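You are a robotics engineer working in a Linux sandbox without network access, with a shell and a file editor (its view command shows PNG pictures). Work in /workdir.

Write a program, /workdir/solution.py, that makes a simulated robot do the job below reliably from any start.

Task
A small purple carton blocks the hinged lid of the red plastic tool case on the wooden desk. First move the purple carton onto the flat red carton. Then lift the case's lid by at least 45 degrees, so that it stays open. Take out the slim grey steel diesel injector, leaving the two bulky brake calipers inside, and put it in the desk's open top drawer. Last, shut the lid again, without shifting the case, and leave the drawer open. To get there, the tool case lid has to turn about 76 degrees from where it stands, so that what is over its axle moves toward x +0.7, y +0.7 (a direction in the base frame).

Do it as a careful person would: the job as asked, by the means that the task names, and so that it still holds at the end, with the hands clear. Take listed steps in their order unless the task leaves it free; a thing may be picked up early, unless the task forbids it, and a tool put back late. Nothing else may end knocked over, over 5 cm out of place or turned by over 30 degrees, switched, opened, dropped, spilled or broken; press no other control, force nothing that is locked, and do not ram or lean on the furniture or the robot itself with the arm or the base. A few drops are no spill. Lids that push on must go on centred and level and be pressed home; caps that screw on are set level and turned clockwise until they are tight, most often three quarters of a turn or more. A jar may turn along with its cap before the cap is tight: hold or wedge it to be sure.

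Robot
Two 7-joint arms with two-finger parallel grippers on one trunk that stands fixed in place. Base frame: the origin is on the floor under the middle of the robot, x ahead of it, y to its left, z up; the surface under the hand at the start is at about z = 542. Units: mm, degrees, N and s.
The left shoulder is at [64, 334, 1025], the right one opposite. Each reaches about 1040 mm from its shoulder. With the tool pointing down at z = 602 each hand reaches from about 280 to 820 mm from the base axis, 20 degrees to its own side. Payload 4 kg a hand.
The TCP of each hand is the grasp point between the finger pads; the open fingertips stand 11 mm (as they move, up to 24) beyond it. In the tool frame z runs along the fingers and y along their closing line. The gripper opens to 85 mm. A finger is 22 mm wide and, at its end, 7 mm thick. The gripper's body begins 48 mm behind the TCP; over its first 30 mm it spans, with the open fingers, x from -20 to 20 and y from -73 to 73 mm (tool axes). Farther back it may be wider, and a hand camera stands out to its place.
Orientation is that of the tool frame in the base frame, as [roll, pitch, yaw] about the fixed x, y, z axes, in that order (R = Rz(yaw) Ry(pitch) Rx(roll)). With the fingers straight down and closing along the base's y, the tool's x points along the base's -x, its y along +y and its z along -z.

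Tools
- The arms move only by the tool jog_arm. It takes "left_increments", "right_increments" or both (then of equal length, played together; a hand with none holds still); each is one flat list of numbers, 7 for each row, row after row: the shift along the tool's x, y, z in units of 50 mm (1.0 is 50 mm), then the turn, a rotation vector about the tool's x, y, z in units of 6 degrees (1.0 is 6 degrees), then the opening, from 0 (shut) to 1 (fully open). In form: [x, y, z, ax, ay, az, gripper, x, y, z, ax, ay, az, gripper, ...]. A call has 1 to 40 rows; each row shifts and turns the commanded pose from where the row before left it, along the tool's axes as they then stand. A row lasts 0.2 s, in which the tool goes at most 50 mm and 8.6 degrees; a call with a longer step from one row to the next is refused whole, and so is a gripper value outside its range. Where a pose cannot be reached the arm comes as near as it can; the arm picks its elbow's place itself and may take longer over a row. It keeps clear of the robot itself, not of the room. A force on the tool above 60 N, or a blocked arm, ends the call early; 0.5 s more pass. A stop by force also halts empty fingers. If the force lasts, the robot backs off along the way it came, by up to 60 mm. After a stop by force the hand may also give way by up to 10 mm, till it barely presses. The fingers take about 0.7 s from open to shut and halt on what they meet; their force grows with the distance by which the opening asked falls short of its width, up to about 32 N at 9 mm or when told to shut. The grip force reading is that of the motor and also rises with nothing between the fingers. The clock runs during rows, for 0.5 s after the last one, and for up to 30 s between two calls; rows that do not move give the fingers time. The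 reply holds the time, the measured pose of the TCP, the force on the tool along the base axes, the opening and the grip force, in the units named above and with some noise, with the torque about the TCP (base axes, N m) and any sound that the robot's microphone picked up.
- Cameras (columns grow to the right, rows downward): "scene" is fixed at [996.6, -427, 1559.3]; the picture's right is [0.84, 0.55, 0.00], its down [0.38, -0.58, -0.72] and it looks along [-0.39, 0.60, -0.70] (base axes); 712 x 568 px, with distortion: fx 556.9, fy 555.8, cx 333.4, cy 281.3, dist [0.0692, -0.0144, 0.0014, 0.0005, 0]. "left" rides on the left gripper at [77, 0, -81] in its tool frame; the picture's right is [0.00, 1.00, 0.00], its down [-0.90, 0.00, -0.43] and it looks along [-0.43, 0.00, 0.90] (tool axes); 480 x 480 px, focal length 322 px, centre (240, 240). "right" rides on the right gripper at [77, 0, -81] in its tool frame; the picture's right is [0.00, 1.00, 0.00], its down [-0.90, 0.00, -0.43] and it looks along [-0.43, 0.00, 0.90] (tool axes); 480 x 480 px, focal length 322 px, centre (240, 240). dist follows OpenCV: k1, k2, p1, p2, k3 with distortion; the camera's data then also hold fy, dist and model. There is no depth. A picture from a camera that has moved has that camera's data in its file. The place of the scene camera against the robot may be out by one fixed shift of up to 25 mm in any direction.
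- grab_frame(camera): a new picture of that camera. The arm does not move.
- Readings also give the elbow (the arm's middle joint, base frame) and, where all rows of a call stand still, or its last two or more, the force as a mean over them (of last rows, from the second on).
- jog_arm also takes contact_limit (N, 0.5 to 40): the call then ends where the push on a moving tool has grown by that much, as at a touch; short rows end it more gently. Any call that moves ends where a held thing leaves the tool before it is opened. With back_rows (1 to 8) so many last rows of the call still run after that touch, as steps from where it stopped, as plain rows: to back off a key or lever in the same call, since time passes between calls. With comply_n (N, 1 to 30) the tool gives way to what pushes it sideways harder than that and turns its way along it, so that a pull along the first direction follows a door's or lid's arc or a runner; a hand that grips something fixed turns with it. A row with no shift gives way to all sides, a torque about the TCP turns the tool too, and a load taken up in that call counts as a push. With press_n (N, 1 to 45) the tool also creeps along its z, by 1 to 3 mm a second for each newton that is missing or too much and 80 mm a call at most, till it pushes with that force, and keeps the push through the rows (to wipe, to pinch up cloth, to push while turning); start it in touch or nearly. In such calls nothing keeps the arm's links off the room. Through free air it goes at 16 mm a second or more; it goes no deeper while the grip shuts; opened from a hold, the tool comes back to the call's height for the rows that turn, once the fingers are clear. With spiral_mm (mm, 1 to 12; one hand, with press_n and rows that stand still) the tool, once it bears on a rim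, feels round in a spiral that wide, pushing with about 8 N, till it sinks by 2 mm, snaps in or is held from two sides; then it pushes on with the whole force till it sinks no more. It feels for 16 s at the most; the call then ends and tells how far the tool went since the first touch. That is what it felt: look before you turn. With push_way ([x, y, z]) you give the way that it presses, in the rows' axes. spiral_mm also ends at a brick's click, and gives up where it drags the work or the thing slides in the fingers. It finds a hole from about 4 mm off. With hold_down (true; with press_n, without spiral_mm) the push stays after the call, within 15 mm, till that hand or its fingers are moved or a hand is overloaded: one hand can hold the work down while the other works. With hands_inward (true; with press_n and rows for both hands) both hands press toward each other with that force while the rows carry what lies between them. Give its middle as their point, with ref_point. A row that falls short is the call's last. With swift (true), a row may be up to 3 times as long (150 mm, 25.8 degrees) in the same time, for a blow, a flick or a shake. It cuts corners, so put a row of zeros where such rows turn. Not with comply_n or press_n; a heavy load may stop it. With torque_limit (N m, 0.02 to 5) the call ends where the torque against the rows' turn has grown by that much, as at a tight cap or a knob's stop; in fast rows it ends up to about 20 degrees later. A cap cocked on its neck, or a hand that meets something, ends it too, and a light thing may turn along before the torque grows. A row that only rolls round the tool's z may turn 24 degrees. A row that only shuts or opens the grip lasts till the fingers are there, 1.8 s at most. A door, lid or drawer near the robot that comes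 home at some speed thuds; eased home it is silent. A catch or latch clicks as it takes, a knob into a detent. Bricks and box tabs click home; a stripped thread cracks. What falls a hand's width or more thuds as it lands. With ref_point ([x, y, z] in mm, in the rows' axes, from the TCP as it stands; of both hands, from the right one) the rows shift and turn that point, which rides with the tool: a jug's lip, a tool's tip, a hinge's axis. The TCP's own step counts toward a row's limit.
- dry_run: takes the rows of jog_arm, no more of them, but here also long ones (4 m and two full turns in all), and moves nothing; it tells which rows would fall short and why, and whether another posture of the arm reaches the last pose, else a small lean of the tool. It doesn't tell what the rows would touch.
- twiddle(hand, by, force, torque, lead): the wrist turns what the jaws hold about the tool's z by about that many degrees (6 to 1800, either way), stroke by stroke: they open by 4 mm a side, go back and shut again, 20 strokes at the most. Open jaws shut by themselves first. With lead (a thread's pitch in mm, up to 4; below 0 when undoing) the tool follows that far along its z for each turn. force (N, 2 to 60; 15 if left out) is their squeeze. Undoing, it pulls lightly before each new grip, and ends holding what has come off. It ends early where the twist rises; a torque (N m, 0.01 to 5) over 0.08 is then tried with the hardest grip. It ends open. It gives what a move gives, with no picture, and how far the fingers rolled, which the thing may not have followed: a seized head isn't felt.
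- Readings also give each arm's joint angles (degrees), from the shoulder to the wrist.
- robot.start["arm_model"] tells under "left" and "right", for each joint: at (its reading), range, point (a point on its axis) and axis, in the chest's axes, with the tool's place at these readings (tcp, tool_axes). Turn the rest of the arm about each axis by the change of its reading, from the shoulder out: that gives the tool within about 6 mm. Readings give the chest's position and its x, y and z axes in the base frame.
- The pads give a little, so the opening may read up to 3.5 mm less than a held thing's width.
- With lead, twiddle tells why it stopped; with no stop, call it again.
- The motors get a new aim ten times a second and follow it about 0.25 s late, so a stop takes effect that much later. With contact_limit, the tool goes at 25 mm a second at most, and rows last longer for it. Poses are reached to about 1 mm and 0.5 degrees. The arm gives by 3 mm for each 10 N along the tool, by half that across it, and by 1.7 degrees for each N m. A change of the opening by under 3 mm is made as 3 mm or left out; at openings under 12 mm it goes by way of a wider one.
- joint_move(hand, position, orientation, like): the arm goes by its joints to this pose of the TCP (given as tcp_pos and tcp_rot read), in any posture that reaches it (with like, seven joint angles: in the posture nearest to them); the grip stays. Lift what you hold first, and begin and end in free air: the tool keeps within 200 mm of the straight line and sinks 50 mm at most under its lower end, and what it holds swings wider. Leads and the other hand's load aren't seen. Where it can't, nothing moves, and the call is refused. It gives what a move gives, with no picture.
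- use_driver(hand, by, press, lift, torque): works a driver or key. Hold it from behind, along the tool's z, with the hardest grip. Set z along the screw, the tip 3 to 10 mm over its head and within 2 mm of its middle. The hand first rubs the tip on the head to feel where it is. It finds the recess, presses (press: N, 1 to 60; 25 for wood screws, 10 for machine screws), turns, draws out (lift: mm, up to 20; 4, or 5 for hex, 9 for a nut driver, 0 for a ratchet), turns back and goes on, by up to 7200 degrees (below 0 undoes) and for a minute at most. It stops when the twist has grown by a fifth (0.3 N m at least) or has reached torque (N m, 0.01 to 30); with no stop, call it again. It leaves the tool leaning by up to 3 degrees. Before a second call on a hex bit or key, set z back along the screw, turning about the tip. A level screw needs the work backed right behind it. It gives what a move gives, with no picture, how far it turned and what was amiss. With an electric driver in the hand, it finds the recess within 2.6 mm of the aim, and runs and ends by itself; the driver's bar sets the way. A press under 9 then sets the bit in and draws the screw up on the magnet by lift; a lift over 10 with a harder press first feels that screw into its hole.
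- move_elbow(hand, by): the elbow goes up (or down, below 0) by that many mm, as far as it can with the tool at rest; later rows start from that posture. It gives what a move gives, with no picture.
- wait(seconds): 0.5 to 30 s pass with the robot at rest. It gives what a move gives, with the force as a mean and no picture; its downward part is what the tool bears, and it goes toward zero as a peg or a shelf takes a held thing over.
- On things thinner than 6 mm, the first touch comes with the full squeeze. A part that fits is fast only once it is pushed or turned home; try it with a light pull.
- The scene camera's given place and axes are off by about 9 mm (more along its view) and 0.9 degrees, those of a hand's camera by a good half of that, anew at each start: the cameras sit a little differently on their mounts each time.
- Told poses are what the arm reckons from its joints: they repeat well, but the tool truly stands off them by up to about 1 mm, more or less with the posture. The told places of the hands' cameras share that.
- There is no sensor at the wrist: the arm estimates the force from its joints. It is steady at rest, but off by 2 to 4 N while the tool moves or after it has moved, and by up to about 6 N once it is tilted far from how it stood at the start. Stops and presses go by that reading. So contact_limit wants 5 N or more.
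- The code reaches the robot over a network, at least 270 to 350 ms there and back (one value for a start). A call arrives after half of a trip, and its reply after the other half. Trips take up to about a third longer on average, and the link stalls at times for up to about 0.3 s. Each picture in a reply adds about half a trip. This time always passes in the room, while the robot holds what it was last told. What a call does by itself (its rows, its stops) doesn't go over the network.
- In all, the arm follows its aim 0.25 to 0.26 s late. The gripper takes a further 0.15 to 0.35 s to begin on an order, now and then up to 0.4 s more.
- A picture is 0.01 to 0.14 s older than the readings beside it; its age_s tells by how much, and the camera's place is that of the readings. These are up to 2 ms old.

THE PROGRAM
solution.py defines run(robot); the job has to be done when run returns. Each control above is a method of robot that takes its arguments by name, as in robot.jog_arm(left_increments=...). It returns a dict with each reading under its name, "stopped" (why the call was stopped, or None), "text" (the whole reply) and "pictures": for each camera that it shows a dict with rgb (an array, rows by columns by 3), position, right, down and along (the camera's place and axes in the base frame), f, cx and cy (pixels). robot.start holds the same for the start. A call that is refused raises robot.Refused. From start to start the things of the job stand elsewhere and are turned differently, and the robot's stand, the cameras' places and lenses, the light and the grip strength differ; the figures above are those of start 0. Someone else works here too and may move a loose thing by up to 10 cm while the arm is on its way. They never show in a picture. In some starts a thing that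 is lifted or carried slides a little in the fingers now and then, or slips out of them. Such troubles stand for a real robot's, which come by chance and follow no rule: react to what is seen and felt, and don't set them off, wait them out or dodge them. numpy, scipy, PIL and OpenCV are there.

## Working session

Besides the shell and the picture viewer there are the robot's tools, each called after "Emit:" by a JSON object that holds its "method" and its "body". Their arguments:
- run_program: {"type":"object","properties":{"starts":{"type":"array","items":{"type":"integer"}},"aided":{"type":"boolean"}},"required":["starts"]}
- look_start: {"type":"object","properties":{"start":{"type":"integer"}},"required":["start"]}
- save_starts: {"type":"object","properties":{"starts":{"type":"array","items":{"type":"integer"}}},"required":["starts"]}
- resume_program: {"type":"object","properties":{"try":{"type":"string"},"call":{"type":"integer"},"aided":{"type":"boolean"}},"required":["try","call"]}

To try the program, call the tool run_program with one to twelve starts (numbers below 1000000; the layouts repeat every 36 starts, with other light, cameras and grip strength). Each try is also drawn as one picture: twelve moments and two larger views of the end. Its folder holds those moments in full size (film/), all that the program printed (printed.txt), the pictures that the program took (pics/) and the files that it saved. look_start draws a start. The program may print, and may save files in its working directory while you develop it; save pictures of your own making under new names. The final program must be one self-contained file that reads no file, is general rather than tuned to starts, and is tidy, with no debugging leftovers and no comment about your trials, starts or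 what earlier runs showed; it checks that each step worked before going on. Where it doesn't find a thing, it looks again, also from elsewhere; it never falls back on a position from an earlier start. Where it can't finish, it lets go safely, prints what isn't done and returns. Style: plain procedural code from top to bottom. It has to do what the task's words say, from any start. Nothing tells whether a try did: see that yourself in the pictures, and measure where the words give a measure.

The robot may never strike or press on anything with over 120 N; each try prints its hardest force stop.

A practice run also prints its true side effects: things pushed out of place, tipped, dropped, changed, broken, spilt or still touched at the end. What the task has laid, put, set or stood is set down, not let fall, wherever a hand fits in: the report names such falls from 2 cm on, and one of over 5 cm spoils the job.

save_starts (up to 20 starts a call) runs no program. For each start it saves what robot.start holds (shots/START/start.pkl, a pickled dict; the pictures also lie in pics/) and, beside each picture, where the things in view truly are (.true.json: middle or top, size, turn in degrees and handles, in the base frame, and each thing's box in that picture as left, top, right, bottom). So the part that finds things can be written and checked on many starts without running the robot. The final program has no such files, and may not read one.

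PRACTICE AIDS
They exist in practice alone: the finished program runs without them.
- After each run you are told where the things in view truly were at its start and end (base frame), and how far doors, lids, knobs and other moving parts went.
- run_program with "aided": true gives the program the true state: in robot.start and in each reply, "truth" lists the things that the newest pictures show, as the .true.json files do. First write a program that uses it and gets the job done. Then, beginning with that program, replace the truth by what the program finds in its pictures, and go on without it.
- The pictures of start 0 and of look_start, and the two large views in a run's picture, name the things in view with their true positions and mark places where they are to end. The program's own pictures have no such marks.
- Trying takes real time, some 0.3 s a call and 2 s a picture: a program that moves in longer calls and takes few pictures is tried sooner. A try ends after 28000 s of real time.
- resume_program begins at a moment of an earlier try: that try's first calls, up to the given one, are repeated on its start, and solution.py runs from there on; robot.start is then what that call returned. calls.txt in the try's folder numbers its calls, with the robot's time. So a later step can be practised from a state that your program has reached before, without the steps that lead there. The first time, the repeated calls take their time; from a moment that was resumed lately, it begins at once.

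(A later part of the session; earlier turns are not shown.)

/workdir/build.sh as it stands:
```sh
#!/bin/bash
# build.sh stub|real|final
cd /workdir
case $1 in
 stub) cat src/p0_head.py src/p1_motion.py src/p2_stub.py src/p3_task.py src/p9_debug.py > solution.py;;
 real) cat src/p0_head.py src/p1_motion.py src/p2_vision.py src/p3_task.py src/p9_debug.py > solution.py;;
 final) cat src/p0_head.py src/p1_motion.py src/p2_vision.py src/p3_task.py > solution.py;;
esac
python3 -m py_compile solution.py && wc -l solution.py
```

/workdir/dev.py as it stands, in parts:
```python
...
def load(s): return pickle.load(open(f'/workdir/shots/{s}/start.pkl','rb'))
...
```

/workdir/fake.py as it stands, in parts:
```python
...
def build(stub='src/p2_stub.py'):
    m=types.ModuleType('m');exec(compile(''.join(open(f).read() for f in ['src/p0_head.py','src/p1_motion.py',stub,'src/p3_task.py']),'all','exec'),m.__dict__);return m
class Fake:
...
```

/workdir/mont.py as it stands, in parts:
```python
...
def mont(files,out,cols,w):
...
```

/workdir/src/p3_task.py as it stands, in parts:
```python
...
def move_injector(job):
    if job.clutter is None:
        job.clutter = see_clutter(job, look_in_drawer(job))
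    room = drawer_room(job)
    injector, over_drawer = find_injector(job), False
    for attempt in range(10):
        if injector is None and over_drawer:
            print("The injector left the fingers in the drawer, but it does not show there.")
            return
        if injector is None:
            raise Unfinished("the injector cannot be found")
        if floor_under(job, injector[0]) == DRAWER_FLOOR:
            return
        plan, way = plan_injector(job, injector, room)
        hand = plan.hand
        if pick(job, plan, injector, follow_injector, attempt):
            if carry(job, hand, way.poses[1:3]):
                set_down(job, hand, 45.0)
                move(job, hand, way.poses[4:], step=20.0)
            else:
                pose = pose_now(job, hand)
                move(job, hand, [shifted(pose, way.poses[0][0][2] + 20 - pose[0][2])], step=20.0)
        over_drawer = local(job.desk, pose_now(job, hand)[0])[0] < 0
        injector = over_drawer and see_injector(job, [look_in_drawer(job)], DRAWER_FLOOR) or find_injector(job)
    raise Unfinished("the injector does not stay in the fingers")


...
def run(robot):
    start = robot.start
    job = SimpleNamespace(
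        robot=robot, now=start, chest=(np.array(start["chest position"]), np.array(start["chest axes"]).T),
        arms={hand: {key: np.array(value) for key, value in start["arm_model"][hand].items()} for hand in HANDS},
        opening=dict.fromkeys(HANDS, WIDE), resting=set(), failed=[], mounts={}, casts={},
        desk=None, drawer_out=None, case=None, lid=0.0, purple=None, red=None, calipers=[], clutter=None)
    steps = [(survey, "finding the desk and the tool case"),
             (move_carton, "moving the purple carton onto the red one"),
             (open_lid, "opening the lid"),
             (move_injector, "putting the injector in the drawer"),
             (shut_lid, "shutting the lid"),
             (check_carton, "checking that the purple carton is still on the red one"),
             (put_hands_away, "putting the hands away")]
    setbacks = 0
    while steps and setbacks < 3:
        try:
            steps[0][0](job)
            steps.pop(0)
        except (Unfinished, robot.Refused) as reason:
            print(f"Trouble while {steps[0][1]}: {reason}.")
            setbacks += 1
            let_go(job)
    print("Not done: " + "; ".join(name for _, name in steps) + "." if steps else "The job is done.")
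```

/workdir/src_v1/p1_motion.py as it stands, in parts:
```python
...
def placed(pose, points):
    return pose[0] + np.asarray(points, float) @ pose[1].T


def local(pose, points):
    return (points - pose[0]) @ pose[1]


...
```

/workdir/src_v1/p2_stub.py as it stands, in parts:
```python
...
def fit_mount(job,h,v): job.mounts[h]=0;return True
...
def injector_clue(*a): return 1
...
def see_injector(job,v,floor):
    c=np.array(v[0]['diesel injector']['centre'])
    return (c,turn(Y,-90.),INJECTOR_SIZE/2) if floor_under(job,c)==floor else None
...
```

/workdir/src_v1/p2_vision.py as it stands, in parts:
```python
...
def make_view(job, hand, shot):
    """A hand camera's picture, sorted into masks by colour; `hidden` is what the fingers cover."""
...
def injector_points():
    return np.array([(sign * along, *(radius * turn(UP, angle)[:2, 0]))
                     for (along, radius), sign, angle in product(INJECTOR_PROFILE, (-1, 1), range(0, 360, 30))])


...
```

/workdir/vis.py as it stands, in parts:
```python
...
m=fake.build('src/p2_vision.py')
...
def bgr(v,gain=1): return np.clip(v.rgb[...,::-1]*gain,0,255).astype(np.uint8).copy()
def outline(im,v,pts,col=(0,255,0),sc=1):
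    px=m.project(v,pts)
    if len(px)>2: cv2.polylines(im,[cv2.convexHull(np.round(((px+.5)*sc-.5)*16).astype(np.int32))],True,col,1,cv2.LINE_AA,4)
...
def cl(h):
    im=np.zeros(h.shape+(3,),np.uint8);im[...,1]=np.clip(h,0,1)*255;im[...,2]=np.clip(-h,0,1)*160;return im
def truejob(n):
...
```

```bash
cd /workdir && export OMP_NUM_THREADS=1 && python3 - <<'EOF'
p='src/p3_task.py'
s=open(p).read()
def sub(a,b):
    global s
    assert s.count(a)==1,a
    s=s.replace(a,b)
sub('''            print("The injector left the fingers in the drawer, but it does not show there.")
''','''            job.verdict = "Not confirmed: the injector left the fingers over the drawer, but it shows nowhere."
''')
sub('''failed=[], mounts={}, casts={},
''','''failed=[], mounts={}, casts={}, verdict="The job is done.",
''')
sub('''if steps else "The job is done.")''','''if steps else job.verdict)''')
open(p,'w').write(s)
EOF
./build.sh final && awk 'length>120{print FILENAME": "FNR": "length}' solution.py; python3 -m pyflakes solution.py 2>&1 | head; python3 - <<'EOF'
import ast,re
s=open('/workdir/solution.py').read()
t=ast.parse(s)
names=[n.name for n in t.body if isinstance(n,(ast.FunctionDef,ast.ClassDef))]
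for n in t.body:
    if isinstance(n,ast.Assign):
        names+=[x.id for tg in n.targets for x in ast.walk(tg) if isinstance(x,ast.Name)]
    if isinstance(n,(ast.Import,ast.ImportFrom)): names+=[a.asname or a.name for a in n.names]
print([n for n in names if len(re.findall(r'\b'+n+r'\b',s))<2])
print(re.findall(r'.*(?:open\(|truth|pickle|print\().*',s))
EOF
head -20 fake.py
```

```text
1418 solution.py
python3.13: No module named pyflakes
['run']
['            print(f"Trouble while {steps[0][1]}: {reason}.")', '    print("Not done: " + "; ".join(name for _, name in steps) + "." if steps else job.verdict)']
"""Kinematic stand-in robot to test planning offline."""
import sys,time,copy,numpy as np,importlib,types
from dev import load,truth
from scipy.spatial.transform import Rotation as Rot
def build(stub='src/p2_stub.py'):
    m=types.ModuleType('m');exec(compile(''.join(open(f).read() for f in ['src/p0_head.py','src/p1_motion.py',stub,'src/p3_task.py']),'all','exec'),m.__dict__);return m
class Fake:
    class Refused(Exception):pass
    def __init__(s,m,n,rng=None,inj=None):
        s.m=m;s.start=load(n);s.th=copy.deepcopy(truth(n));s.r=dict(s.start);s.log=[];s.held=None
        s.job=types.SimpleNamespace(chest=(np.array(s.start["chest position"]),np.eye(3)),arms={h:{k:np.array(v) for k,v in s.start['arm_model'][h].items()} for h in m.HANDS})
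        l=s.th['tool case lid'];s.case=(np.array(l['pivot']),m.turn(m.UP,m.bearing(l['axis'])-90))
        s.th['diesel injector']={'name':'diesel injector','centre':m.placed(s.case,inj if inj is not None else (-195,30,-14))}
        for k,c in(('a caliper',(-75,68,-17)),('b caliper',(-85,-73,-17))): s.th[k]={'name':k,'centre':m.placed(s.case,c),'yaw':m.bearing(s.case[1][:,0]),'size':[120,95,74]}
        s.start['truth']=list(s.th.values())
    def setq(s,h,q):
        p,R=s.m.arm_state(s.job,h,q)[0];s.r=dict(s.r);s.r.update({h+'_joint angles':q,h+'_tcp_pos':p,h+'_tcp_rot':Rot.from_matrix(R).as_euler('xyz',degrees=True),'stopped':None})
        if s.held and s.held[0]==h:
            t=s.th[s.held[1]];t['centre']=p+R@s.held[2];t['yaw']=s.m.bearing(R[:,1])+90
    def joint_move(s,hand,position,orientation,like): s.setq(hand,np.array(like));return s.r
```

Emit:
{"method": "run_program", "body": {"starts": [432,435,438,441,444,447,450,453,456,459,462,465]}}

```text
start 432: the program ran to its end; ended at 298 s after 114 calls; force stops 0; side effects: none; picture: runs/035_start432/film.png
truly, at the start (base frame, mm): box of stem seals middle [807.0, 132.0, 864.0], turned 173.0 degrees; box of piston rings middle [644.0, 273.0, 757.0], turned 25.0 degrees; tool case lid middle [855.0, 77.0, 830.0], turned to -0.0 degrees (shut 0.0, open 105.0); wooden desk top drawer top [531.0, 45.0, 542.0], turned -45.0 degrees; can of copper grease middle [240.0, 549.0, 1249.0], turned -44.0 degrees; brake caliper middle [356.0, 454.0, 957.0], turned -45.0 degrees
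truly, at the end (base frame, mm): box of stem seals middle [644.0, 273.0, 800.0], turned -171.0 degrees; box of piston rings middle [644.0, 273.0, 757.0], turned 25.0 degrees; tool case lid middle [855.0, 77.0, 830.0], turned to -0.0 degrees (shut 0.0, open 105.0); diesel injector middle [452.0, 38.0, 582.0], turned 45.0 degrees; wooden desk top drawer top [531.0, 45.0, 542.0], turned -45.0 degrees; can of copper grease middle [240.0, 549.0, 1249.0], turned -44.0 degrees
truly, parts that move: tool case lid turns from 0 (shut) to 105 (open) degrees: -0 at the start, -0 to 78 on the way, -0 at the end; second spray bottle trigger turns from 0 (shut) to 20 (open) degrees: -0 at the start, -0 to -0 on the way, -0 at the end; wooden desk top drawer slides from 0 (shut) to 332 (open) mm: 260 at the start, 260 to 260 on the way, 260 at the end; wooden desk bottom drawer slides from 0 (shut) to 332 (open) mm: 0 at the start, 0 to 0 on the way, 0 at the end
The job is done.

start 435: the program ran to its end; ended at 359 s after 141 calls; force stops 0; side effects: none; picture: runs/035_start435/film.png
truly, at the start (base frame, mm): box of stem seals middle [885.0, 22.0, 864.0], turned 15.0 degrees; box of piston rings middle [611.0, 106.0, 757.0], turned -149.0 degrees; tool case lid middle [875.0, -15.0, 830.0], turned to -0.0 degrees (shut 0.0, open 105.0); wooden desk top drawer top [531.0, 45.0, 542.0], turned -45.0 degrees; brake caliper middle [356.0, 454.0, 957.0], turned -45.0 degrees
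truly, at the end (base frame, mm): box of stem seals middle [610.0, 106.0, 800.0], turned 16.0 degrees; box of piston rings middle [611.0, 106.0, 757.0], turned -149.0 degrees; tool case lid middle [875.0, -14.0, 830.0], turned to -0.0 degrees (shut 0.0, open 105.0); diesel injector middle [445.0, 35.0, 555.0], turned 36.0 degrees; wooden desk top drawer top [531.0, 45.0, 542.0], turned -45.0 degrees; can of copper grease middle [240.0, 549.0, 1249.0], turned -44.0 degrees; can of copper grease middle [176.0, 612.0, 1249.0], turned -43.0 degrees
truly, parts that move: tool case lid turns from 0 (shut) to 105 (open) degrees: -0 at the start, -0 to 77.8 on the way, -0 at the end; second spray bottle trigger turns from 0 (shut) to 20 (open) degrees: -0 at the start, -0 to -0 on the way, -0 at the end; spray bottle trigger turns from 0 (shut) to 20 (open) degrees: -0 at the start, -0 to -0 on the way, -0 at the end; wooden desk top drawer slides from 0 (shut) to 332 (open) mm: 260 at the start, 260 to 260 on the way, 260 at the end
The job is done.

start 438: the program ran to its end; ended at 323 s after 118 calls; force stops 0; side effects: none; picture: runs/035_start438/film.png
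truly, at the start (base frame, mm): box of stem seals middle [568.0, -733.0, 864.0], turned 119.0 degrees; box of piston rings middle [599.0, -356.0, 757.0], turned 76.0 degrees; tool case lid middle [659.0, -636.0, 830.0], turned to -0.0 degrees (shut 0.0, open 105.0); wooden desk top drawer top [457.0, -394.0, 542.0], turned -90.0 degrees; can of copper grease middle [608.0, 168.0, 1249.0], turned -89.0 degrees; brake caliper middle [622.0, 19.0, 957.0], turned -90.0 degrees; brake caliper middle [622.0, 170.0, 957.0], turned -89.0 degrees; brake caliper middle [622.0, 321.0, 957.0], turned -93.0 degrees
truly, at the end (base frame, mm): box of stem seals middle [600.0, -356.0, 800.0], turned 119.0 degrees; box of piston rings middle [599.0, -356.0, 757.0], turned 76.0 degrees; tool case lid middle [659.0, -636.0, 830.0], turned to -0.0 degrees (shut 0.0, open 105.0); diesel injector middle [385.0, -341.0, 582.0], turned 45.0 degrees; wooden desk top drawer top [458.0, -394.0, 542.0], turned -90.0 degrees; can of copper grease middle [608.0, 168.0, 1249.0], turned -89.0 degrees; can of copper grease middle [607.0, 258.0, 1249.0], turned -88.0 degrees
truly, parts that move: tool case lid turns from 0 (shut) to 105 (open) degrees: -0 at the start, -0 to 78.5 on the way, -0 at the end; second spray bottle trigger turns from 0 (shut) to 20 (open) degrees: -0 at the start, -0 to -0 on the way, -0 at the end; spray bottle trigger turns from 0 (shut) to 20 (open) degrees: -0 at the start, -0 to -0 on the way, -0 at the end; wooden desk top drawer slides from 0 (shut) to 332 (open) mm: 260 at the start, 260 to 260 on the way, 260 at the end
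The job is done.

start 441: the program ran to its end; ended at 269 s after 108 calls; force stops 0; side effects: none; picture: runs/035_start441/film.png
truly, at the start (base frame, mm): box of stem seals middle [762.0, 145.0, 864.0], turned -139.0 degrees; box of piston rings middle [578.0, 207.0, 757.0], turned 106.0 degrees; tool case lid middle [835.0, 57.0, 830.0], turned to -0.0 degrees (shut 0.0, open 105.0); wooden desk top drawer top [567.0, 80.0, 542.0], turned -45.0 degrees; brake caliper middle [391.0, 489.0, 957.0], turned -45.0 degrees; can of copper grease middle [276.0, 584.0, 1249.0], turned -44.0 degrees
truly, at the end (base frame, mm): box of stem seals middle [579.0, 209.0, 800.0], turned -138.0 degrees; box of piston rings middle [578.0, 207.0, 757.0], turned 106.0 degrees; tool case lid middle [835.0, 57.0, 830.0], turned to -0.0 degrees (shut 0.0, open 105.0); diesel injector middle [486.0, 85.0, 582.0], turned 15.0 degrees; wooden desk top drawer top [567.0, 80.0, 542.0], turned -45.0 degrees; can of copper grease middle [276.0, 584.0, 1249.0], turned -44.0 degrees; can of copper grease middle [212.0, 647.0, 1249.0], turned -43.0 degrees; brake caliper middle [391.0, 489.0, 957.0], turned -45.0 degrees
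truly, parts that move: tool case lid turns from 0 (shut) to 105 (open) degrees: -0 at the start, -0 to 78.2 on the way, -0 at the end; second spray bottle trigger turns from 0 (shut) to 20 (open) degrees: -0 at the start, -0 to -0 on the way, -0 at the end; wooden desk top drawer slides from 0 (shut) to 332 (open) mm: 260 at the start, 260 to 260 on the way, 260 at the end
The job is done.

start 444: the program ran to its end; ended at 294 s after 112 calls; force stops 0; side effects: none; picture: runs/035_start444/film.png
truly, at the start (base frame, mm): box of stem seals middle [812.0, 16.0, 864.0], turned -4.0 degrees; box of piston rings middle [476.0, 225.0, 757.0], turned 47.0 degrees; tool case lid middle [797.0, 63.0, 830.0], turned to -0.0 degrees (shut 0.0, open 105.0); wooden desk top drawer top [531.0, 45.0, 542.0], turned -45.0 degrees; can of copper grease middle [240.0, 549.0, 1249.0], turned -44.0 degrees; brake caliper middle [356.0, 454.0, 957.0], turned -45.0 degrees
truly, at the end (base frame, mm): box of stem seals middle [476.0, 226.0, 800.0], turned 26.0 degrees; box of piston rings middle [476.0, 225.0, 757.0], turned 47.0 degrees; tool case lid middle [797.0, 63.0, 830.0], turned to -0.0 degrees (shut 0.0, open 105.0); diesel injector middle [443.0, 30.0, 582.0], turned 15.0 degrees; wooden desk top drawer top [531.0, 45.0, 542.0], turned -45.0 degrees; can of copper grease middle [240.0, 549.0, 1249.0], turned -44.0 degrees; can of copper grease middle [176.0, 612.0, 1249.0], turned -43.0 degrees
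truly, parts that move: tool case lid turns from 0 (shut) to 105 (open) degrees: -0 at the start, -0 to 77.7 on the way, -0 at the end; wooden desk top drawer slides from 0 (shut) to 332 (open) mm: 260 at the start, 260 to 260 on the way, 260 at the end; second spray bottle trigger turns from 0 (shut) to 20 (open) degrees: -0 at the start, -0 to -0 on the way, -0 at the end
The job is done.

start 447: the program ran to its end; ended at 343 s after 128 calls; force stops 0; side effects: none; picture: runs/035_start447/film.png
truly, at the start (base frame, mm): box of stem seals middle [893.0, 43.0, 864.0], turned 65.0 degrees; box of piston rings middle [593.0, 248.0, 757.0], turned 132.0 degrees; tool case lid middle [910.0, 132.0, 830.0], turned to -0.0 degrees (shut 0.0, open 105.0); wooden desk top drawer top [531.0, 45.0, 542.0], turned -45.0 degrees; brake caliper middle [356.0, 454.0, 957.0], turned -45.0 degrees; brake caliper middle [249.0, 560.0, 957.0], turned -44.0 degrees
truly, at the end (base frame, mm): box of stem seals middle [597.0, 250.0, 800.0], turned 55.0 degrees; box of piston rings middle [593.0, 248.0, 757.0], turned 132.0 degrees; tool case lid middle [910.0, 132.0, 830.0], turned to -0.0 degrees (shut 0.0, open 105.0); diesel injector middle [451.0, 67.0, 582.0], turned 17.0 degrees; wooden desk top drawer top [531.0, 45.0, 542.0], turned -45.0 degrees; can of copper grease middle [240.0, 549.0, 1249.0], turned -44.0 degrees; can of copper grease middle [176.0, 612.0, 1249.0], turned -43.0 degrees
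truly, parts that move: tool case lid turns from 0 (shut) to 105 (open) degrees: -0 at the start, -0 to 77.1 on the way, -0 at the end; wooden desk top drawer slides from 0 (shut) to 332 (open) mm: 260 at the start, 260 to 260 on the way, 260 at the end; wooden desk bottom drawer slides from 0 (shut) to 332 (open) mm: 0 at the start, 0 to 0 on the way, 0 at the end; second spray bottle trigger turns from 0 (shut) to 20 (open) degrees: -0 at the start, -0 to -0 on the way, -0 at the end
The job is done.

start 450: the program ran to its end; ended at 291 s after 115 calls; force stops 0; side effects: none; picture: runs/035_start450/film.png
truly, at the start (base frame, mm): box of stem seals middle [798.0, 50.0, 864.0], turned 58.0 degrees; box of piston rings middle [655.0, 216.0, 757.0], turned 150.0 degrees; tool case lid middle [859.0, 10.0, 830.0], turned to -0.0 degrees (shut 0.0, open 105.0); wooden desk top drawer top [602.0, 45.0, 542.0], turned -45.0 degrees; brake caliper middle [427.0, 454.0, 957.0], turned -45.0 degrees; can of copper grease middle [311.0, 549.0, 1249.0], turned -44.0 degrees
truly, at the end (base frame, mm): box of stem seals middle [654.0, 218.0, 800.0], turned 57.0 degrees; box of piston rings middle [655.0, 216.0, 757.0], turned 150.0 degrees; tool case lid middle [859.0, 10.0, 830.0], turned to -0.0 degrees (shut 0.0, open 105.0); diesel injector middle [515.0, 51.0, 582.0], turned 45.0 degrees; wooden desk top drawer top [602.0, 45.0, 542.0], turned -45.0 degrees; can of copper grease middle [311.0, 549.0, 1249.0], turned -44.0 degrees; brake caliper middle [427.0, 454.0, 957.0], turned -45.0 degrees
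truly, parts that move: tool case lid turns from 0 (shut) to 105 (open) degrees: -0 at the start, -0 to 77.1 on the way, -0 at the end; second spray bottle trigger turns from 0 (shut) to 20 (open) degrees: -0 at the start, -0 to -0 on the way, -0 at the end; wooden desk top drawer slides from 0 (shut) to 332 (open) mm: 260 at the start, 260 to 260 on the way, 260 at the end; spray bottle trigger turns from 0 (shut) to 20 (open) degrees: -0 at the start, -0 to -0 on the way, -0 at the end
The job is done.

start 453: the program ran to its end; ended at 344 s after 126 calls; force stops 0; side effects: none; picture: runs/035_start453/film.png
truly, at the start (base frame, mm): box of stem seals middle [849.0, 81.0, 864.0], turned -92.0 degrees; box of piston rings middle [511.0, 262.0, 757.0], turned -124.0 degrees; tool case lid middle [890.0, 112.0, 830.0], turned to -0.0 degrees (shut 0.0, open 105.0); wooden desk top drawer top [531.0, 45.0, 542.0], turned -45.0 degrees; can of copper grease middle [240.0, 549.0, 1249.0], turned -44.0 degrees; brake caliper middle [356.0, 454.0, 957.0], turned -45.0 degrees; can of copper grease middle [176.0, 612.0, 1249.0], turned -43.0 degrees
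truly, at the end (base frame, mm): box of stem seals middle [518.0, 263.0, 800.0], turned -111.0 degrees; box of piston rings middle [511.0, 262.0, 757.0], turned -124.0 degrees; tool case lid middle [890.0, 112.0, 830.0], turned to -0.0 degrees (shut 0.0, open 105.0); diesel injector middle [452.0, 64.0, 582.0], turned 15.0 degrees; wooden desk top drawer top [531.0, 45.0, 542.0], turned -45.0 degrees; can of copper grease middle [240.0, 549.0, 1249.0], turned -44.0 degrees; can of copper grease middle [176.0, 612.0, 1249.0], turned -43.0 degrees
truly, parts that move: tool case lid turns from 0 (shut) to 105 (open) degrees: -0 at the start, -0 to 77 on the way, -0 at the end; wooden desk top drawer slides from 0 (shut) to 332 (open) mm: 260 at the start, 260 to 260 on the way, 260 at the end; wooden desk bottom drawer slides from 0 (shut) to 332 (open) mm: 0 at the start, 0 to 0 on the way, 0 at the end
The job is done.

start 456: the program ran to its end; ended at 334 s after 125 calls; force stops 0; side effects: none; picture: runs/035_start456/film.png
truly, at the start (base frame, mm): box of stem seals middle [845.0, 163.0, 864.0], turned -75.0 degrees; box of piston rings middle [504.0, 173.0, 757.0], turned 45.0 degrees; tool case lid middle [881.0, 103.0, 830.0], turned to -0.0 degrees (shut 0.0, open 105.0); wooden desk top drawer top [531.0, 45.0, 542.0], turned -45.0 degrees; can of copper grease middle [240.0, 549.0, 1249.0], turned -44.0 degrees; brake caliper middle [356.0, 454.0, 957.0], turned -45.0 degrees; can of copper grease middle [176.0, 612.0, 1249.0], turned -43.0 degrees
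truly, at the end (base frame, mm): box of stem seals middle [502.0, 174.0, 800.0], turned -75.0 degrees; box of piston rings middle [504.0, 173.0, 757.0], turned 45.0 degrees; tool case lid middle [881.0, 103.0, 830.0], turned to -0.0 degrees (shut 0.0, open 105.0); diesel injector middle [464.0, 49.0, 582.0], turned 15.0 degrees; wooden desk top drawer top [531.0, 45.0, 542.0], turned -45.0 degrees; can of copper grease middle [240.0, 549.0, 1249.0], turned -44.0 degrees; can of copper grease middle [176.0, 612.0, 1249.0], turned -43.0 degrees
truly, parts that move: tool case lid turns from 0 (shut) to 105 (open) degrees: -0 at the start, -0 to 78.1 on the way, -0 at the end; second spray bottle trigger turns from 0 (shut) to 20 (open) degrees: -0 at the start, -0 to -0 on the way, -0 at the end; wooden desk top drawer slides from 0 (shut) to 332 (open) mm: 260 at the start, 260 to 260 on the way, 260 at the end; wooden desk bottom drawer slides from 0 (shut) to 332 (open) mm: 0 at the start, 0 to 0 on the way, 0 at the end
The job is done.

start 459: the program ran to its end; ended at 274 s after 108 calls; force stops 0; side effects: none; picture: runs/035_start459/film.png
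truly, at the start (base frame, mm): box of stem seals middle [888.0, -64.0, 864.0], turned 159.0 degrees; box of piston rings middle [696.0, 162.0, 757.0], turned 22.0 degrees; tool case lid middle [879.0, -19.0, 830.0], turned to -0.0 degrees (shut 0.0, open 105.0); wooden desk top drawer top [531.0, 45.0, 542.0], turned -45.0 degrees; brake caliper middle [356.0, 454.0, 957.0], turned -45.0 degrees; can of copper grease middle [240.0, 549.0, 1249.0], turned -44.0 degrees
truly, at the end (base frame, mm): box of stem seals middle [697.0, 163.0, 800.0], turned 175.0 degrees; box of piston rings middle [696.0, 162.0, 757.0], turned 22.0 degrees; tool case lid middle [879.0, -19.0, 830.0], turned to -0.0 degrees (shut 0.0, open 105.0); diesel injector middle [457.0, 44.0, 582.0], turned 45.0 degrees; wooden desk top drawer top [531.0, 45.0, 542.0], turned -45.0 degrees; can of copper grease middle [240.0, 549.0, 1249.0], turned -44.0 degrees
truly, parts that move: tool case lid turns from 0 (shut) to 105 (open) degrees: -0 at the start, -0 to 77.7 on the way, -0 at the end; second spray bottle trigger turns from 0 (shut) to 20 (open) degrees: -0 at the start, -0 to -0 on the way, -0 at the end; wooden desk top drawer slides from 0 (shut) to 332 (open) mm: 260 at the start, 260 to 260 on the way, 260 at the end; wooden desk bottom drawer slides from 0 (shut) to 332 (open) mm: 0 at the start, 0 to 0 on the way, 0 at the end; spray bottle trigger turns from 0 (shut) to 20 (open) degrees: -0 at the start, -0 to -0 on the way, -0 at the end
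The job is done.

start 462: the program ran to its end; ended at 304 s after 114 calls; force stops 0; side effects: none; picture: runs/035_start462/film.png
truly, at the start (base frame, mm): box of stem seals middle [832.0, 197.0, 864.0], turned -172.0 degrees; box of piston rings middle [574.0, 218.0, 757.0], turned 80.0 degrees; tool case lid middle [859.0, 81.0, 830.0], turned to -0.0 degrees (shut 0.0, open 105.0); wooden desk top drawer top [531.0, 45.0, 542.0], turned -45.0 degrees; brake caliper middle [356.0, 454.0, 957.0], turned -45.0 degrees; brake caliper middle [249.0, 560.0, 957.0], turned -44.0 degrees
truly, at the end (base frame, mm): box of stem seals middle [576.0, 217.0, 800.0], turned -172.0 degrees; box of piston rings middle [574.0, 218.0, 757.0], turned 80.0 degrees; tool case lid middle [859.0, 81.0, 830.0], turned to -0.0 degrees (shut 0.0, open 105.0); diesel injector middle [458.0, 45.0, 582.0], turned 16.0 degrees; wooden desk top drawer top [531.0, 45.0, 542.0], turned -45.0 degrees; can of copper grease middle [240.0, 549.0, 1249.0], turned -44.0 degrees; can of copper grease middle [176.0, 612.0, 1249.0], turned -43.0 degrees
truly, parts that move: tool case lid turns from 0 (shut) to 105 (open) degrees: -0 at the start, -0 to 77.4 on the way, -0 at the end; second spray bottle trigger turns from 0 (shut) to 20 (open) degrees: -0 at the start, -0 to -0 on the way, -0 at the end; wooden desk top drawer slides from 0 (shut) to 332 (open) mm: 260 at the start, 260 to 260 on the way, 260 at the end
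The job is done.

start 465: the program ran to its end; ended at 291 s after 111 calls; force stops 0; side effects: none; picture: runs/035_start465/film.png
truly, at the start (base frame, mm): box of stem seals middle [794.0, 6.0, 864.0], turned 85.0 degrees; box of piston rings middle [651.0, 208.0, 757.0], turned 110.0 degrees; tool case lid middle [888.0, 39.0, 830.0], turned to -0.0 degrees (shut 0.0, open 105.0); wooden desk top drawer top [567.0, 9.0, 542.0], turned -45.0 degrees; brake caliper middle [391.0, 418.0, 957.0], turned -45.0 degrees; can of copper grease middle [276.0, 513.0, 1249.0], turned -44.0 degrees; brake caliper middle [284.0, 525.0, 957.0], turned -44.0 degrees
truly, at the end (base frame, mm): box of stem seals middle [657.0, 211.0, 800.0], turned 76.0 degrees; box of piston rings middle [651.0, 208.0, 757.0], turned 110.0 degrees; tool case lid middle [888.0, 39.0, 830.0], turned to -0.0 degrees (shut 0.0, open 105.0); diesel injector middle [489.0, 3.0, 582.0], turned 45.0 degrees; wooden desk top drawer top [567.0, 9.0, 542.0], turned -45.0 degrees; can of copper grease middle [276.0, 513.0, 1249.0], turned -44.0 degrees; can of copper grease middle [212.0, 576.0, 1249.0], turned -43.0 degrees
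truly, parts that move: tool case lid turns from 0 (shut) to 105 (open) degrees: -0 at the start, -0 to 78.3 on the way, -0 at the end; second spray bottle trigger turns from 0 (shut) to 20 (open) degrees: -0 at the start, -0 to -0 on the way, -0 at the end; wooden desk top drawer slides from 0 (shut) to 332 (open) mm: 260 at the start, 260 to 260 on the way, 260 at the end; wooden desk bottom drawer slides from 0 (shut) to 332 (open) mm: 0 at the start, 0 to 0 on the way, 0 at the end
The job is done.
```

```bash
cd /workdir && cp solution.py final_v2.py && rm -rf src_v2 && cp -r src src_v2 && cat t_count.py && OMP_NUM_THREADS=1 python3 t_count.py '035_*'; ls runs/035_start435 runs/035_start435/pics | head -80
```

```text
from vis import *
import json,re
ims=[]
for d in [d for q in sys.argv[1:] for d in sorted(glob.glob('runs/'+q))]:
    n=int(d.split('start')[1]);job=truejob(n%36)
    calls=[l.split()[3] for l in open(d+'/calls.txt') if len(l.split())>3]
    F=[f for f in sorted(glob.glob(d+'/pics/*.json')) if '/000_' not in f]
    G=[i for i,c in enumerate(calls) if c=='grab_frame'];assert len(G)==len(F),(d,len(G),len(F))
    tgt=m.placed(job.desk,(-80,-215,542));dr=[]
    for k,f in enumerate(F):
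        j=json.load(open(f));p=np.array(j['position']);A=np.column_stack([j['right'],j['down'],j['along']]);q=(tgt-p)@A
        if k>2 and abs(q[0]/q[2])<.05 and abs(q[1]/q[2]+.15)<.06: dr.append(k)
    seq=lambda a,b:''.join({'grab_frame':'P','jog_arm':'j','joint_move':'M'}[c] for c in calls[a:b])
    s=seq(G[dr[0]],G[dr[-1]]+1);runs=[len(x) for x in re.findall(r'PjP(j+)M',s)]
    c=re.findall(r'PjP(j+)(?=PjP(j+)|M)',seq(10,G[dr[0]]))
    odd=runs!=[8] or dr[-1]-dr[0] not in(5,8)
    print(n,'carton',[(len(a),len(b)) for a,b in c],'injector',runs,dr[-1]-dr[0],'<--' if odd else '')
    if odd and n not in(219,243):
        row=[label(cv2.imread(f[:-4]+'png'),'%d %s'%(n,f.split('/')[-1][:3])) for f in F[dr[0]+4:dr[-1]+1]][-8:]
        ims+=row+[np.zeros((480,480,3),np.uint8)]*(8-len(row))
if ims: mont(ims,'/tmp/m.png',8,250)
432 carton [(3, 4), (4, 0)] injector [8] 5 
435 carton [(3, 4), (4, 0)] injector [4, 8] 15 <--
438 carton [(3, 4), (4, 0)] injector [8] 5 
441 carton [(3, 4), (4, 0)] injector [8] 5 
444 carton [(3, 4), (4, 0)] injector [8] 5 
447 carton [(3, 4), (4, 0)] injector [8] 5 
450 carton [(3, 4), (4, 0)] injector [8] 5 
453 carton [(3, 4), (4, 0)] injector [8] 5 
456 carton [(3, 4), (4, 0)] injector [8] 5 
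459 carton [(3, 4), (4, 0)] injector [8] 5 
462 carton [(3, 4), (4, 0)] injector [8] 5 
465 carton [(3, 4), (4, 0)] injector [8] 5 
runs/035_start435:
calls.txt
film
film.png
pics
printed.txt
solution.py

runs/035_start435/pics:
000_left.json
000_left.png
000_right.json
000_right.png
000_scene.json
000_scene.png
001_right.json
001_right.png
002_left.json
002_left.png
006_right.json
006_right.png
009_right.json
009_right.png
011_right.json
011_right.png
014_right.json
014_right.png
016_right.json
016_right.png
020_right.json
020_right.png
024_right.json
024_right.png
027_right.json
027_right.png
032_right.json
032_right.png
034_right.json
034_right.png
043_right.json
043_right.png
045_right.json
045_right.png
061_right.json
061_right.png
066_right.json
066_right.png
070_right.json
070_right.png
074_right.json
074_right.png
081_right.json
081_right.png
083_right.json
083_right.png
092_right.json
092_right.png
095_right.json
095_right.png
099_right.json
099_right.png
103_right.json
103_right.png
105_right.json
105_right.png
109_right.json
109_right.png
113_right.json
113_right.png
116_right.json
116_right.png
122_right.json
122_right.png
124_right.json
124_right.png
139_right.json
139_right.png
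143_right.json
143_right.png
157_right.json
```

View /workdir/runs/035_start435/film.png

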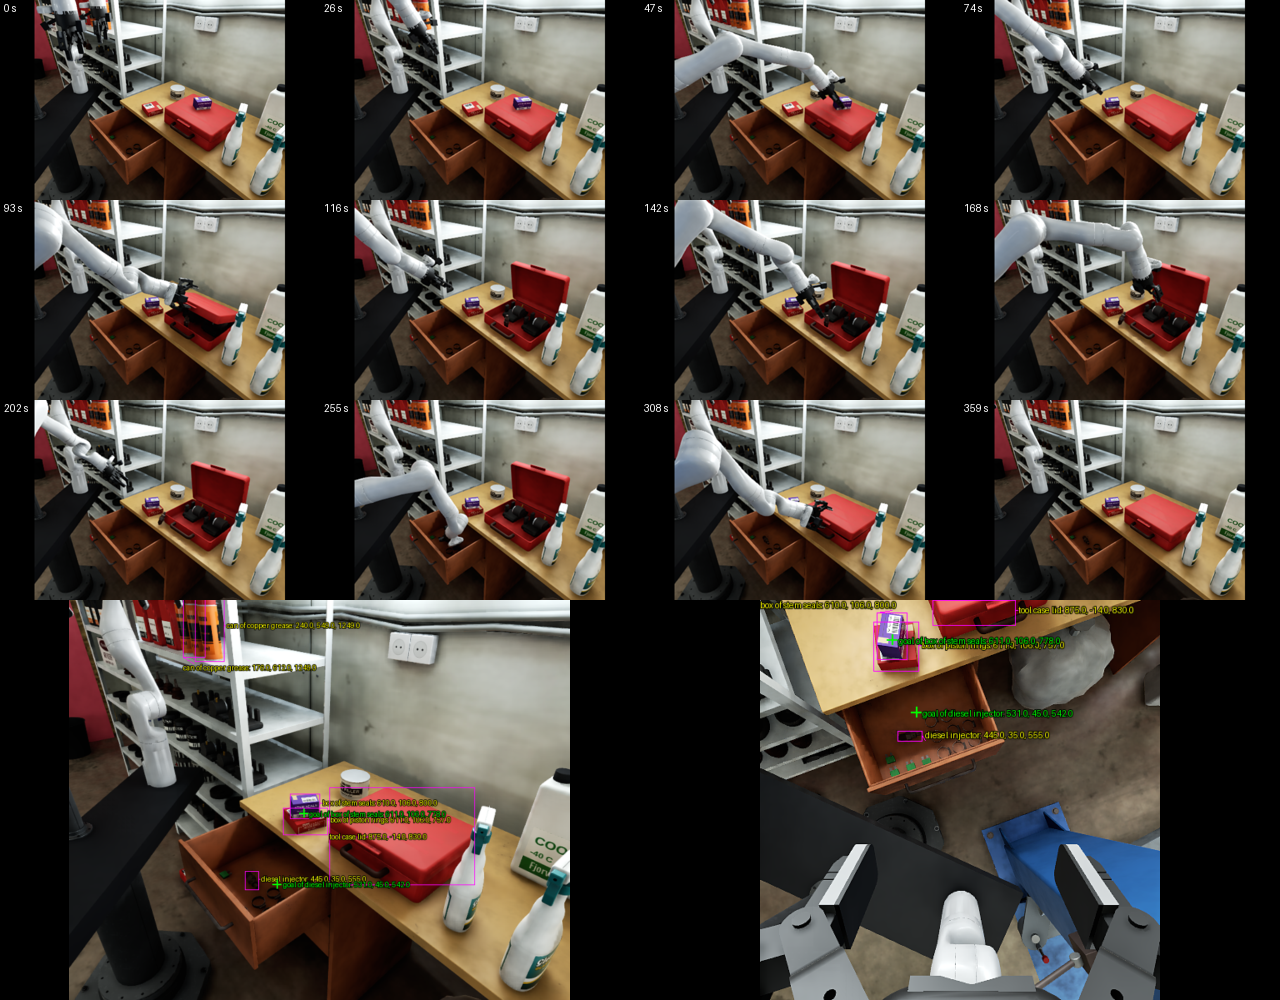

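View /tmp/m.png

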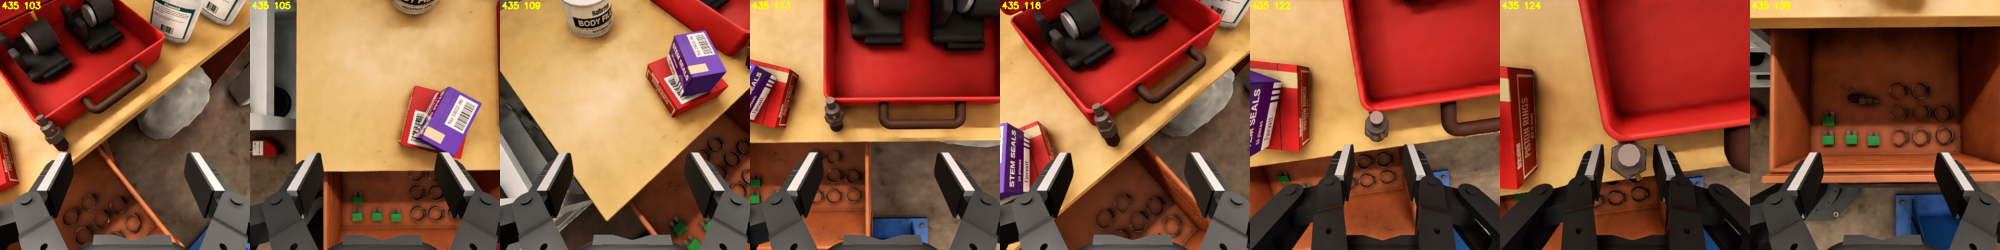

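```bash
cd /workdir && cat vis.py; cat rp.py; cat runs/035_start435/pics/099_right.json; sed -n 60,112p runs/035_start435/calls.txt | tr '\n' ';'
```

```text
"""Offline access to the vision code."""
import types,glob,numpy as np,cv2,time,sys
np.set_printoptions(suppress=True,linewidth=200)
from dev import *
import fake
m=fake.build('src/p2_vision.py')
def newjob(st):
    return types.SimpleNamespace(now=st,mounts={},casts={},failed=[],desk=None,drawer_out=None,case=None,lid=0.,purple=None,red=None,calipers=[],opening=dict.fromkeys(m.HANDS,85.))
def view(job,p):
    job.now=p['now'];return m.make_view(job,p['hand'],p)
def T(p,n): return next((x for x in p['truth'] if x['name']==n and (n!='wooden desk top drawer' or 'top' in x)),None)
def truecase(p):
    l=T(p,'tool case lid');return np.array(l['pivot']),m.turn(m.UP,m.bearing(l['axis'])-90)
def truedesk(p):
    A=truecase(p)[1];return np.array(T(p,'wooden desk top drawer')['top'])*[1,1,0]+A@[18,235,0],A
def classes(v):
    im=np.zeros((480,480,3),np.uint8)
    for k,c in(('glare',(255,255,255)),('red',(0,0,255)),('brown',(0,80,160)),('wood',(80,220,240)),('purple',(255,0,128))): im[getattr(v,k)]=c
    im[v.hidden]=(0,100,0);return im
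def bgr(v,gain=1): return np.clip(v.rgb[...,::-1]*gain,0,255).astype(np.uint8).copy()
def outline(im,v,pts,col=(0,255,0),sc=1):
    px=m.project(v,pts)
    if len(px)>2: cv2.polylines(im,[cv2.convexHull(np.round(((px+.5)*sc-.5)*16).astype(np.int32))],True,col,1,cv2.LINE_AA,4)
def label(im,t): cv2.putText(im,str(t),(3,16),0,.55,(0,255,255),2);return im
RUNS=[d[5:] for d in sorted(glob.glob('runs/010_*')+glob.glob('runs/012_*'))]
def setup(r):
    st,pics=runlog(r);job=newjob(st)
    vs=[m.make_view(job,h,st['pictures'][h]) for h in m.HANDS]
    job.desk=m.see_desk(job,vs);job.drawer_out=m.see_drawer(job,vs);job.case=m.see_case(job,vs)
    for h in m.HANDS:
        P=[p for p in pics if 'calibrate' in p['tag'] and p['hand']==h]
        if P:
            job.lid=P[0]['job']['lid']
            if not m.fit_mount(job,h,[view(job,p) for p in P]): print('mount failed',r,h)
    job.lid=0.
    return job,pics
def boxerr(b,t,per):
    if b is None or t is None: return 'seen %s truth %s'%(b is not None,t is not None)
    return np.r_[b[0]-t['centre'],m.wrapped(m.bearing(b[1][:,0])-t['yaw'],per)].round(1)

def at(p):
    """job and view as they were at a logged picture"""
    job=types.SimpleNamespace(**p['job']);job.mounts=dict(job.mounts)
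    return job,view(job,p)
def cl(h):
    im=np.zeros(h.shape+(3,),np.uint8);im[...,1]=np.clip(h,0,1)*255;im[...,2]=np.clip(-h,0,1)*160;return im
def truejob(n):
    st=load(n);th=truth(n);p={'truth':list(th.values())}
    job=newjob(st);job.chest=(np.array(st["chest position"]), np.array(st["chest axes"]).T);job.resting=set()
    job.arms={hand: {key: np.array(value) for key, value in st["arm_model"][hand].items()} for hand in m.HANDS}
    job.case=truecase(p);job.desk=truedesk(p);job.drawer_out=222.;job.mounts={h:np.zeros(6) for h in m.HANDS}
    r=th['box of piston rings'];job.red=(np.array(r['centre']),m.turn(m.UP,r['yaw']),m.RED_SIZE/2)
    r=th['box of stem seals'];job.purple0=(np.array(r['centre']),m.turn(m.UP,r['yaw']),m.PURPLE_SIZE/2)
    job.purple=(job.red[0]+[0,0,42.5],*job.purple0[1:])
    return job

def replay(r):
    """yield (p,job,view) with logged job state but fresh casts"""
    st,pics=runlog(r);j=newjob(st)
    for h in m.HANDS: m.make_view(j,h,st['pictures'][h])
    def get(p):
        job=types.SimpleNamespace(**p['job']);job.mounts=dict(job.mounts);job.casts=j.casts
        return job,view(job,p)
    return pics,get
"""rp.py run cols width n n n ... -> /tmp/m.png"""
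import sys,cv2
from dev import *
st,pics=runlog(sys.argv[1]);sel=sys.argv[4:]
ims=[]
for p in pics:
    if not sel or str(p['n']) in sel or any(not s.isdigit() and s in p['tag'] for s in sel):
        im=p['rgb'][...,::-1].copy();cv2.putText(im,'%d %s'%(p['n'],p['tag'][:50]),(3,12),0,.45,(0,255,255));ims.append(im)
mont(ims,'/tmp/m.png',int(sys.argv[2]),int(sys.argv[3]))
{"position": [714.8, -176.4, 1075.0], "right": [0.6993, -0.7148, -0.0027], "down": [-0.7147, -0.6992, -0.023], "along": [0.0146, 0.0181, -0.9997], "f": 321.5, "cx": 240.0, "cy": 240.0, "age_s": 0.046}60 149.9 s jog_arm;61 150.3 s grab_frame;62 154.1 s jog_arm;63 154.5 s grab_frame;64 156.7 s jog_arm;65 159.2 s jog_arm;66 161.5 s jog_arm;67 162.5 s jog_arm;68 165.8 s joint_move;69 168.0 s jog_arm;70 168.3 s grab_frame;71 172.2 s joint_move;72 175.3 s joint_move;73 175.6 s grab_frame;74 179.1 s joint_move;75 182.4 s joint_move;76 182.9 s grab_frame;77 185.9 s joint_move;78 188.7 s joint_move;79 189.0 s grab_frame;80 193.8 s joint_move;81 194.2 s grab_frame;82 198.2 s joint_move;83 202.0 s joint_move;84 202.3 s grab_frame;85 208.3 s joint_move;86 213.4 s joint_move;87 213.8 s grab_frame;88 216.7 s joint_move;89 219.3 s joint_move;90 219.7 s grab_frame;91 225.6 s joint_move;92 228.9 s joint_move;93 230.9 s jog_arm;94 232.5 s jog_arm;95 232.8 s grab_frame;96 236.7 s jog_arm;97 237.0 s grab_frame;98 238.8 s jog_arm;99 241.2 s jog_arm;100 245.2 s jog_arm;101 248.4 s jog_arm;102 255.0 s jog_arm;103 256.6 s jog_arm;104 258.2 s jog_arm;105 262.6 s jog_arm;106 266.0 s joint_move;107 269.0 s joint_move;108 270.8 s jog_arm;109 271.3 s grab_frame;110 275.1 s joint_move;111 278.2 s joint_move;112 281.3 s joint_move;
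```

```bash
cd /workdir && export OMP_NUM_THREADS=1 && cat > t_435.py <<'EOF'
from vis import *
import json
d='runs/035_start435/pics/';job=truejob(3);job.lid=76.
def V(k):
    j=json.load(open(d+'%03d_right.json'%k));j['rgb']=cv2.imread(d+'%03d_right.png'%k)[...,::-1]
    A=np.column_stack([j['right'],j['down'],j['along']]);C=np.column_stack([[0,1,0],[-.903,0,-.43],[-.43,0,.903]]);R=A@C.T
    from scipy.spatial.transform import Rotation as Rot
    job.now=dict(job.now);job.now['right_tcp_pos']=np.array(j['position'])-R@[77,0,-81];job.now['right_tcp_rot']=Rot.from_matrix(R).as_euler('xyz',degrees=True)
    return m.make_view(job,'right',j)
V(1)
print(m.fit_mount(job,'right',[V(6),V(9),V(11)]),job.mounts)
ims=[]
for pair in((99,103),(113,116)):
    vs=[V(k) for k in pair]
    ag=m.agreement
    def a2(*a):
        r=ag(*a);print('ag',round(r,2));return r
    m.agreement=a2
    b=m.see_injector(job,vs,m.DESK_TOP);m.agreement=ag
    print(pair,b and (m.local(job.desk,b[0]).round(),np.degrees(np.arccos(abs(b[1][2,0])))))
    for v in vs:
        im=bgr(v)
        if b: outline(im,v,m.placed(b,m.injector_points()))
        ims+=[im,cl(m.injector_clue(job,v,m.DESK_TOP))]
mont(ims,'/tmp/m.png',4,450)
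EOF
python3 t_435.py
```

```text
False {'right': array([0., 0., 0., 0., 0., 0.]), 'left': array([0., 0., 0., 0., 0., 0.])}
ag 0.68
ag 0.0
(99, 103) None
ag 0.89
ag 0.83
(113, 116) (array([  37., -390.,  778.]), np.float64(28.582669156318257))
```

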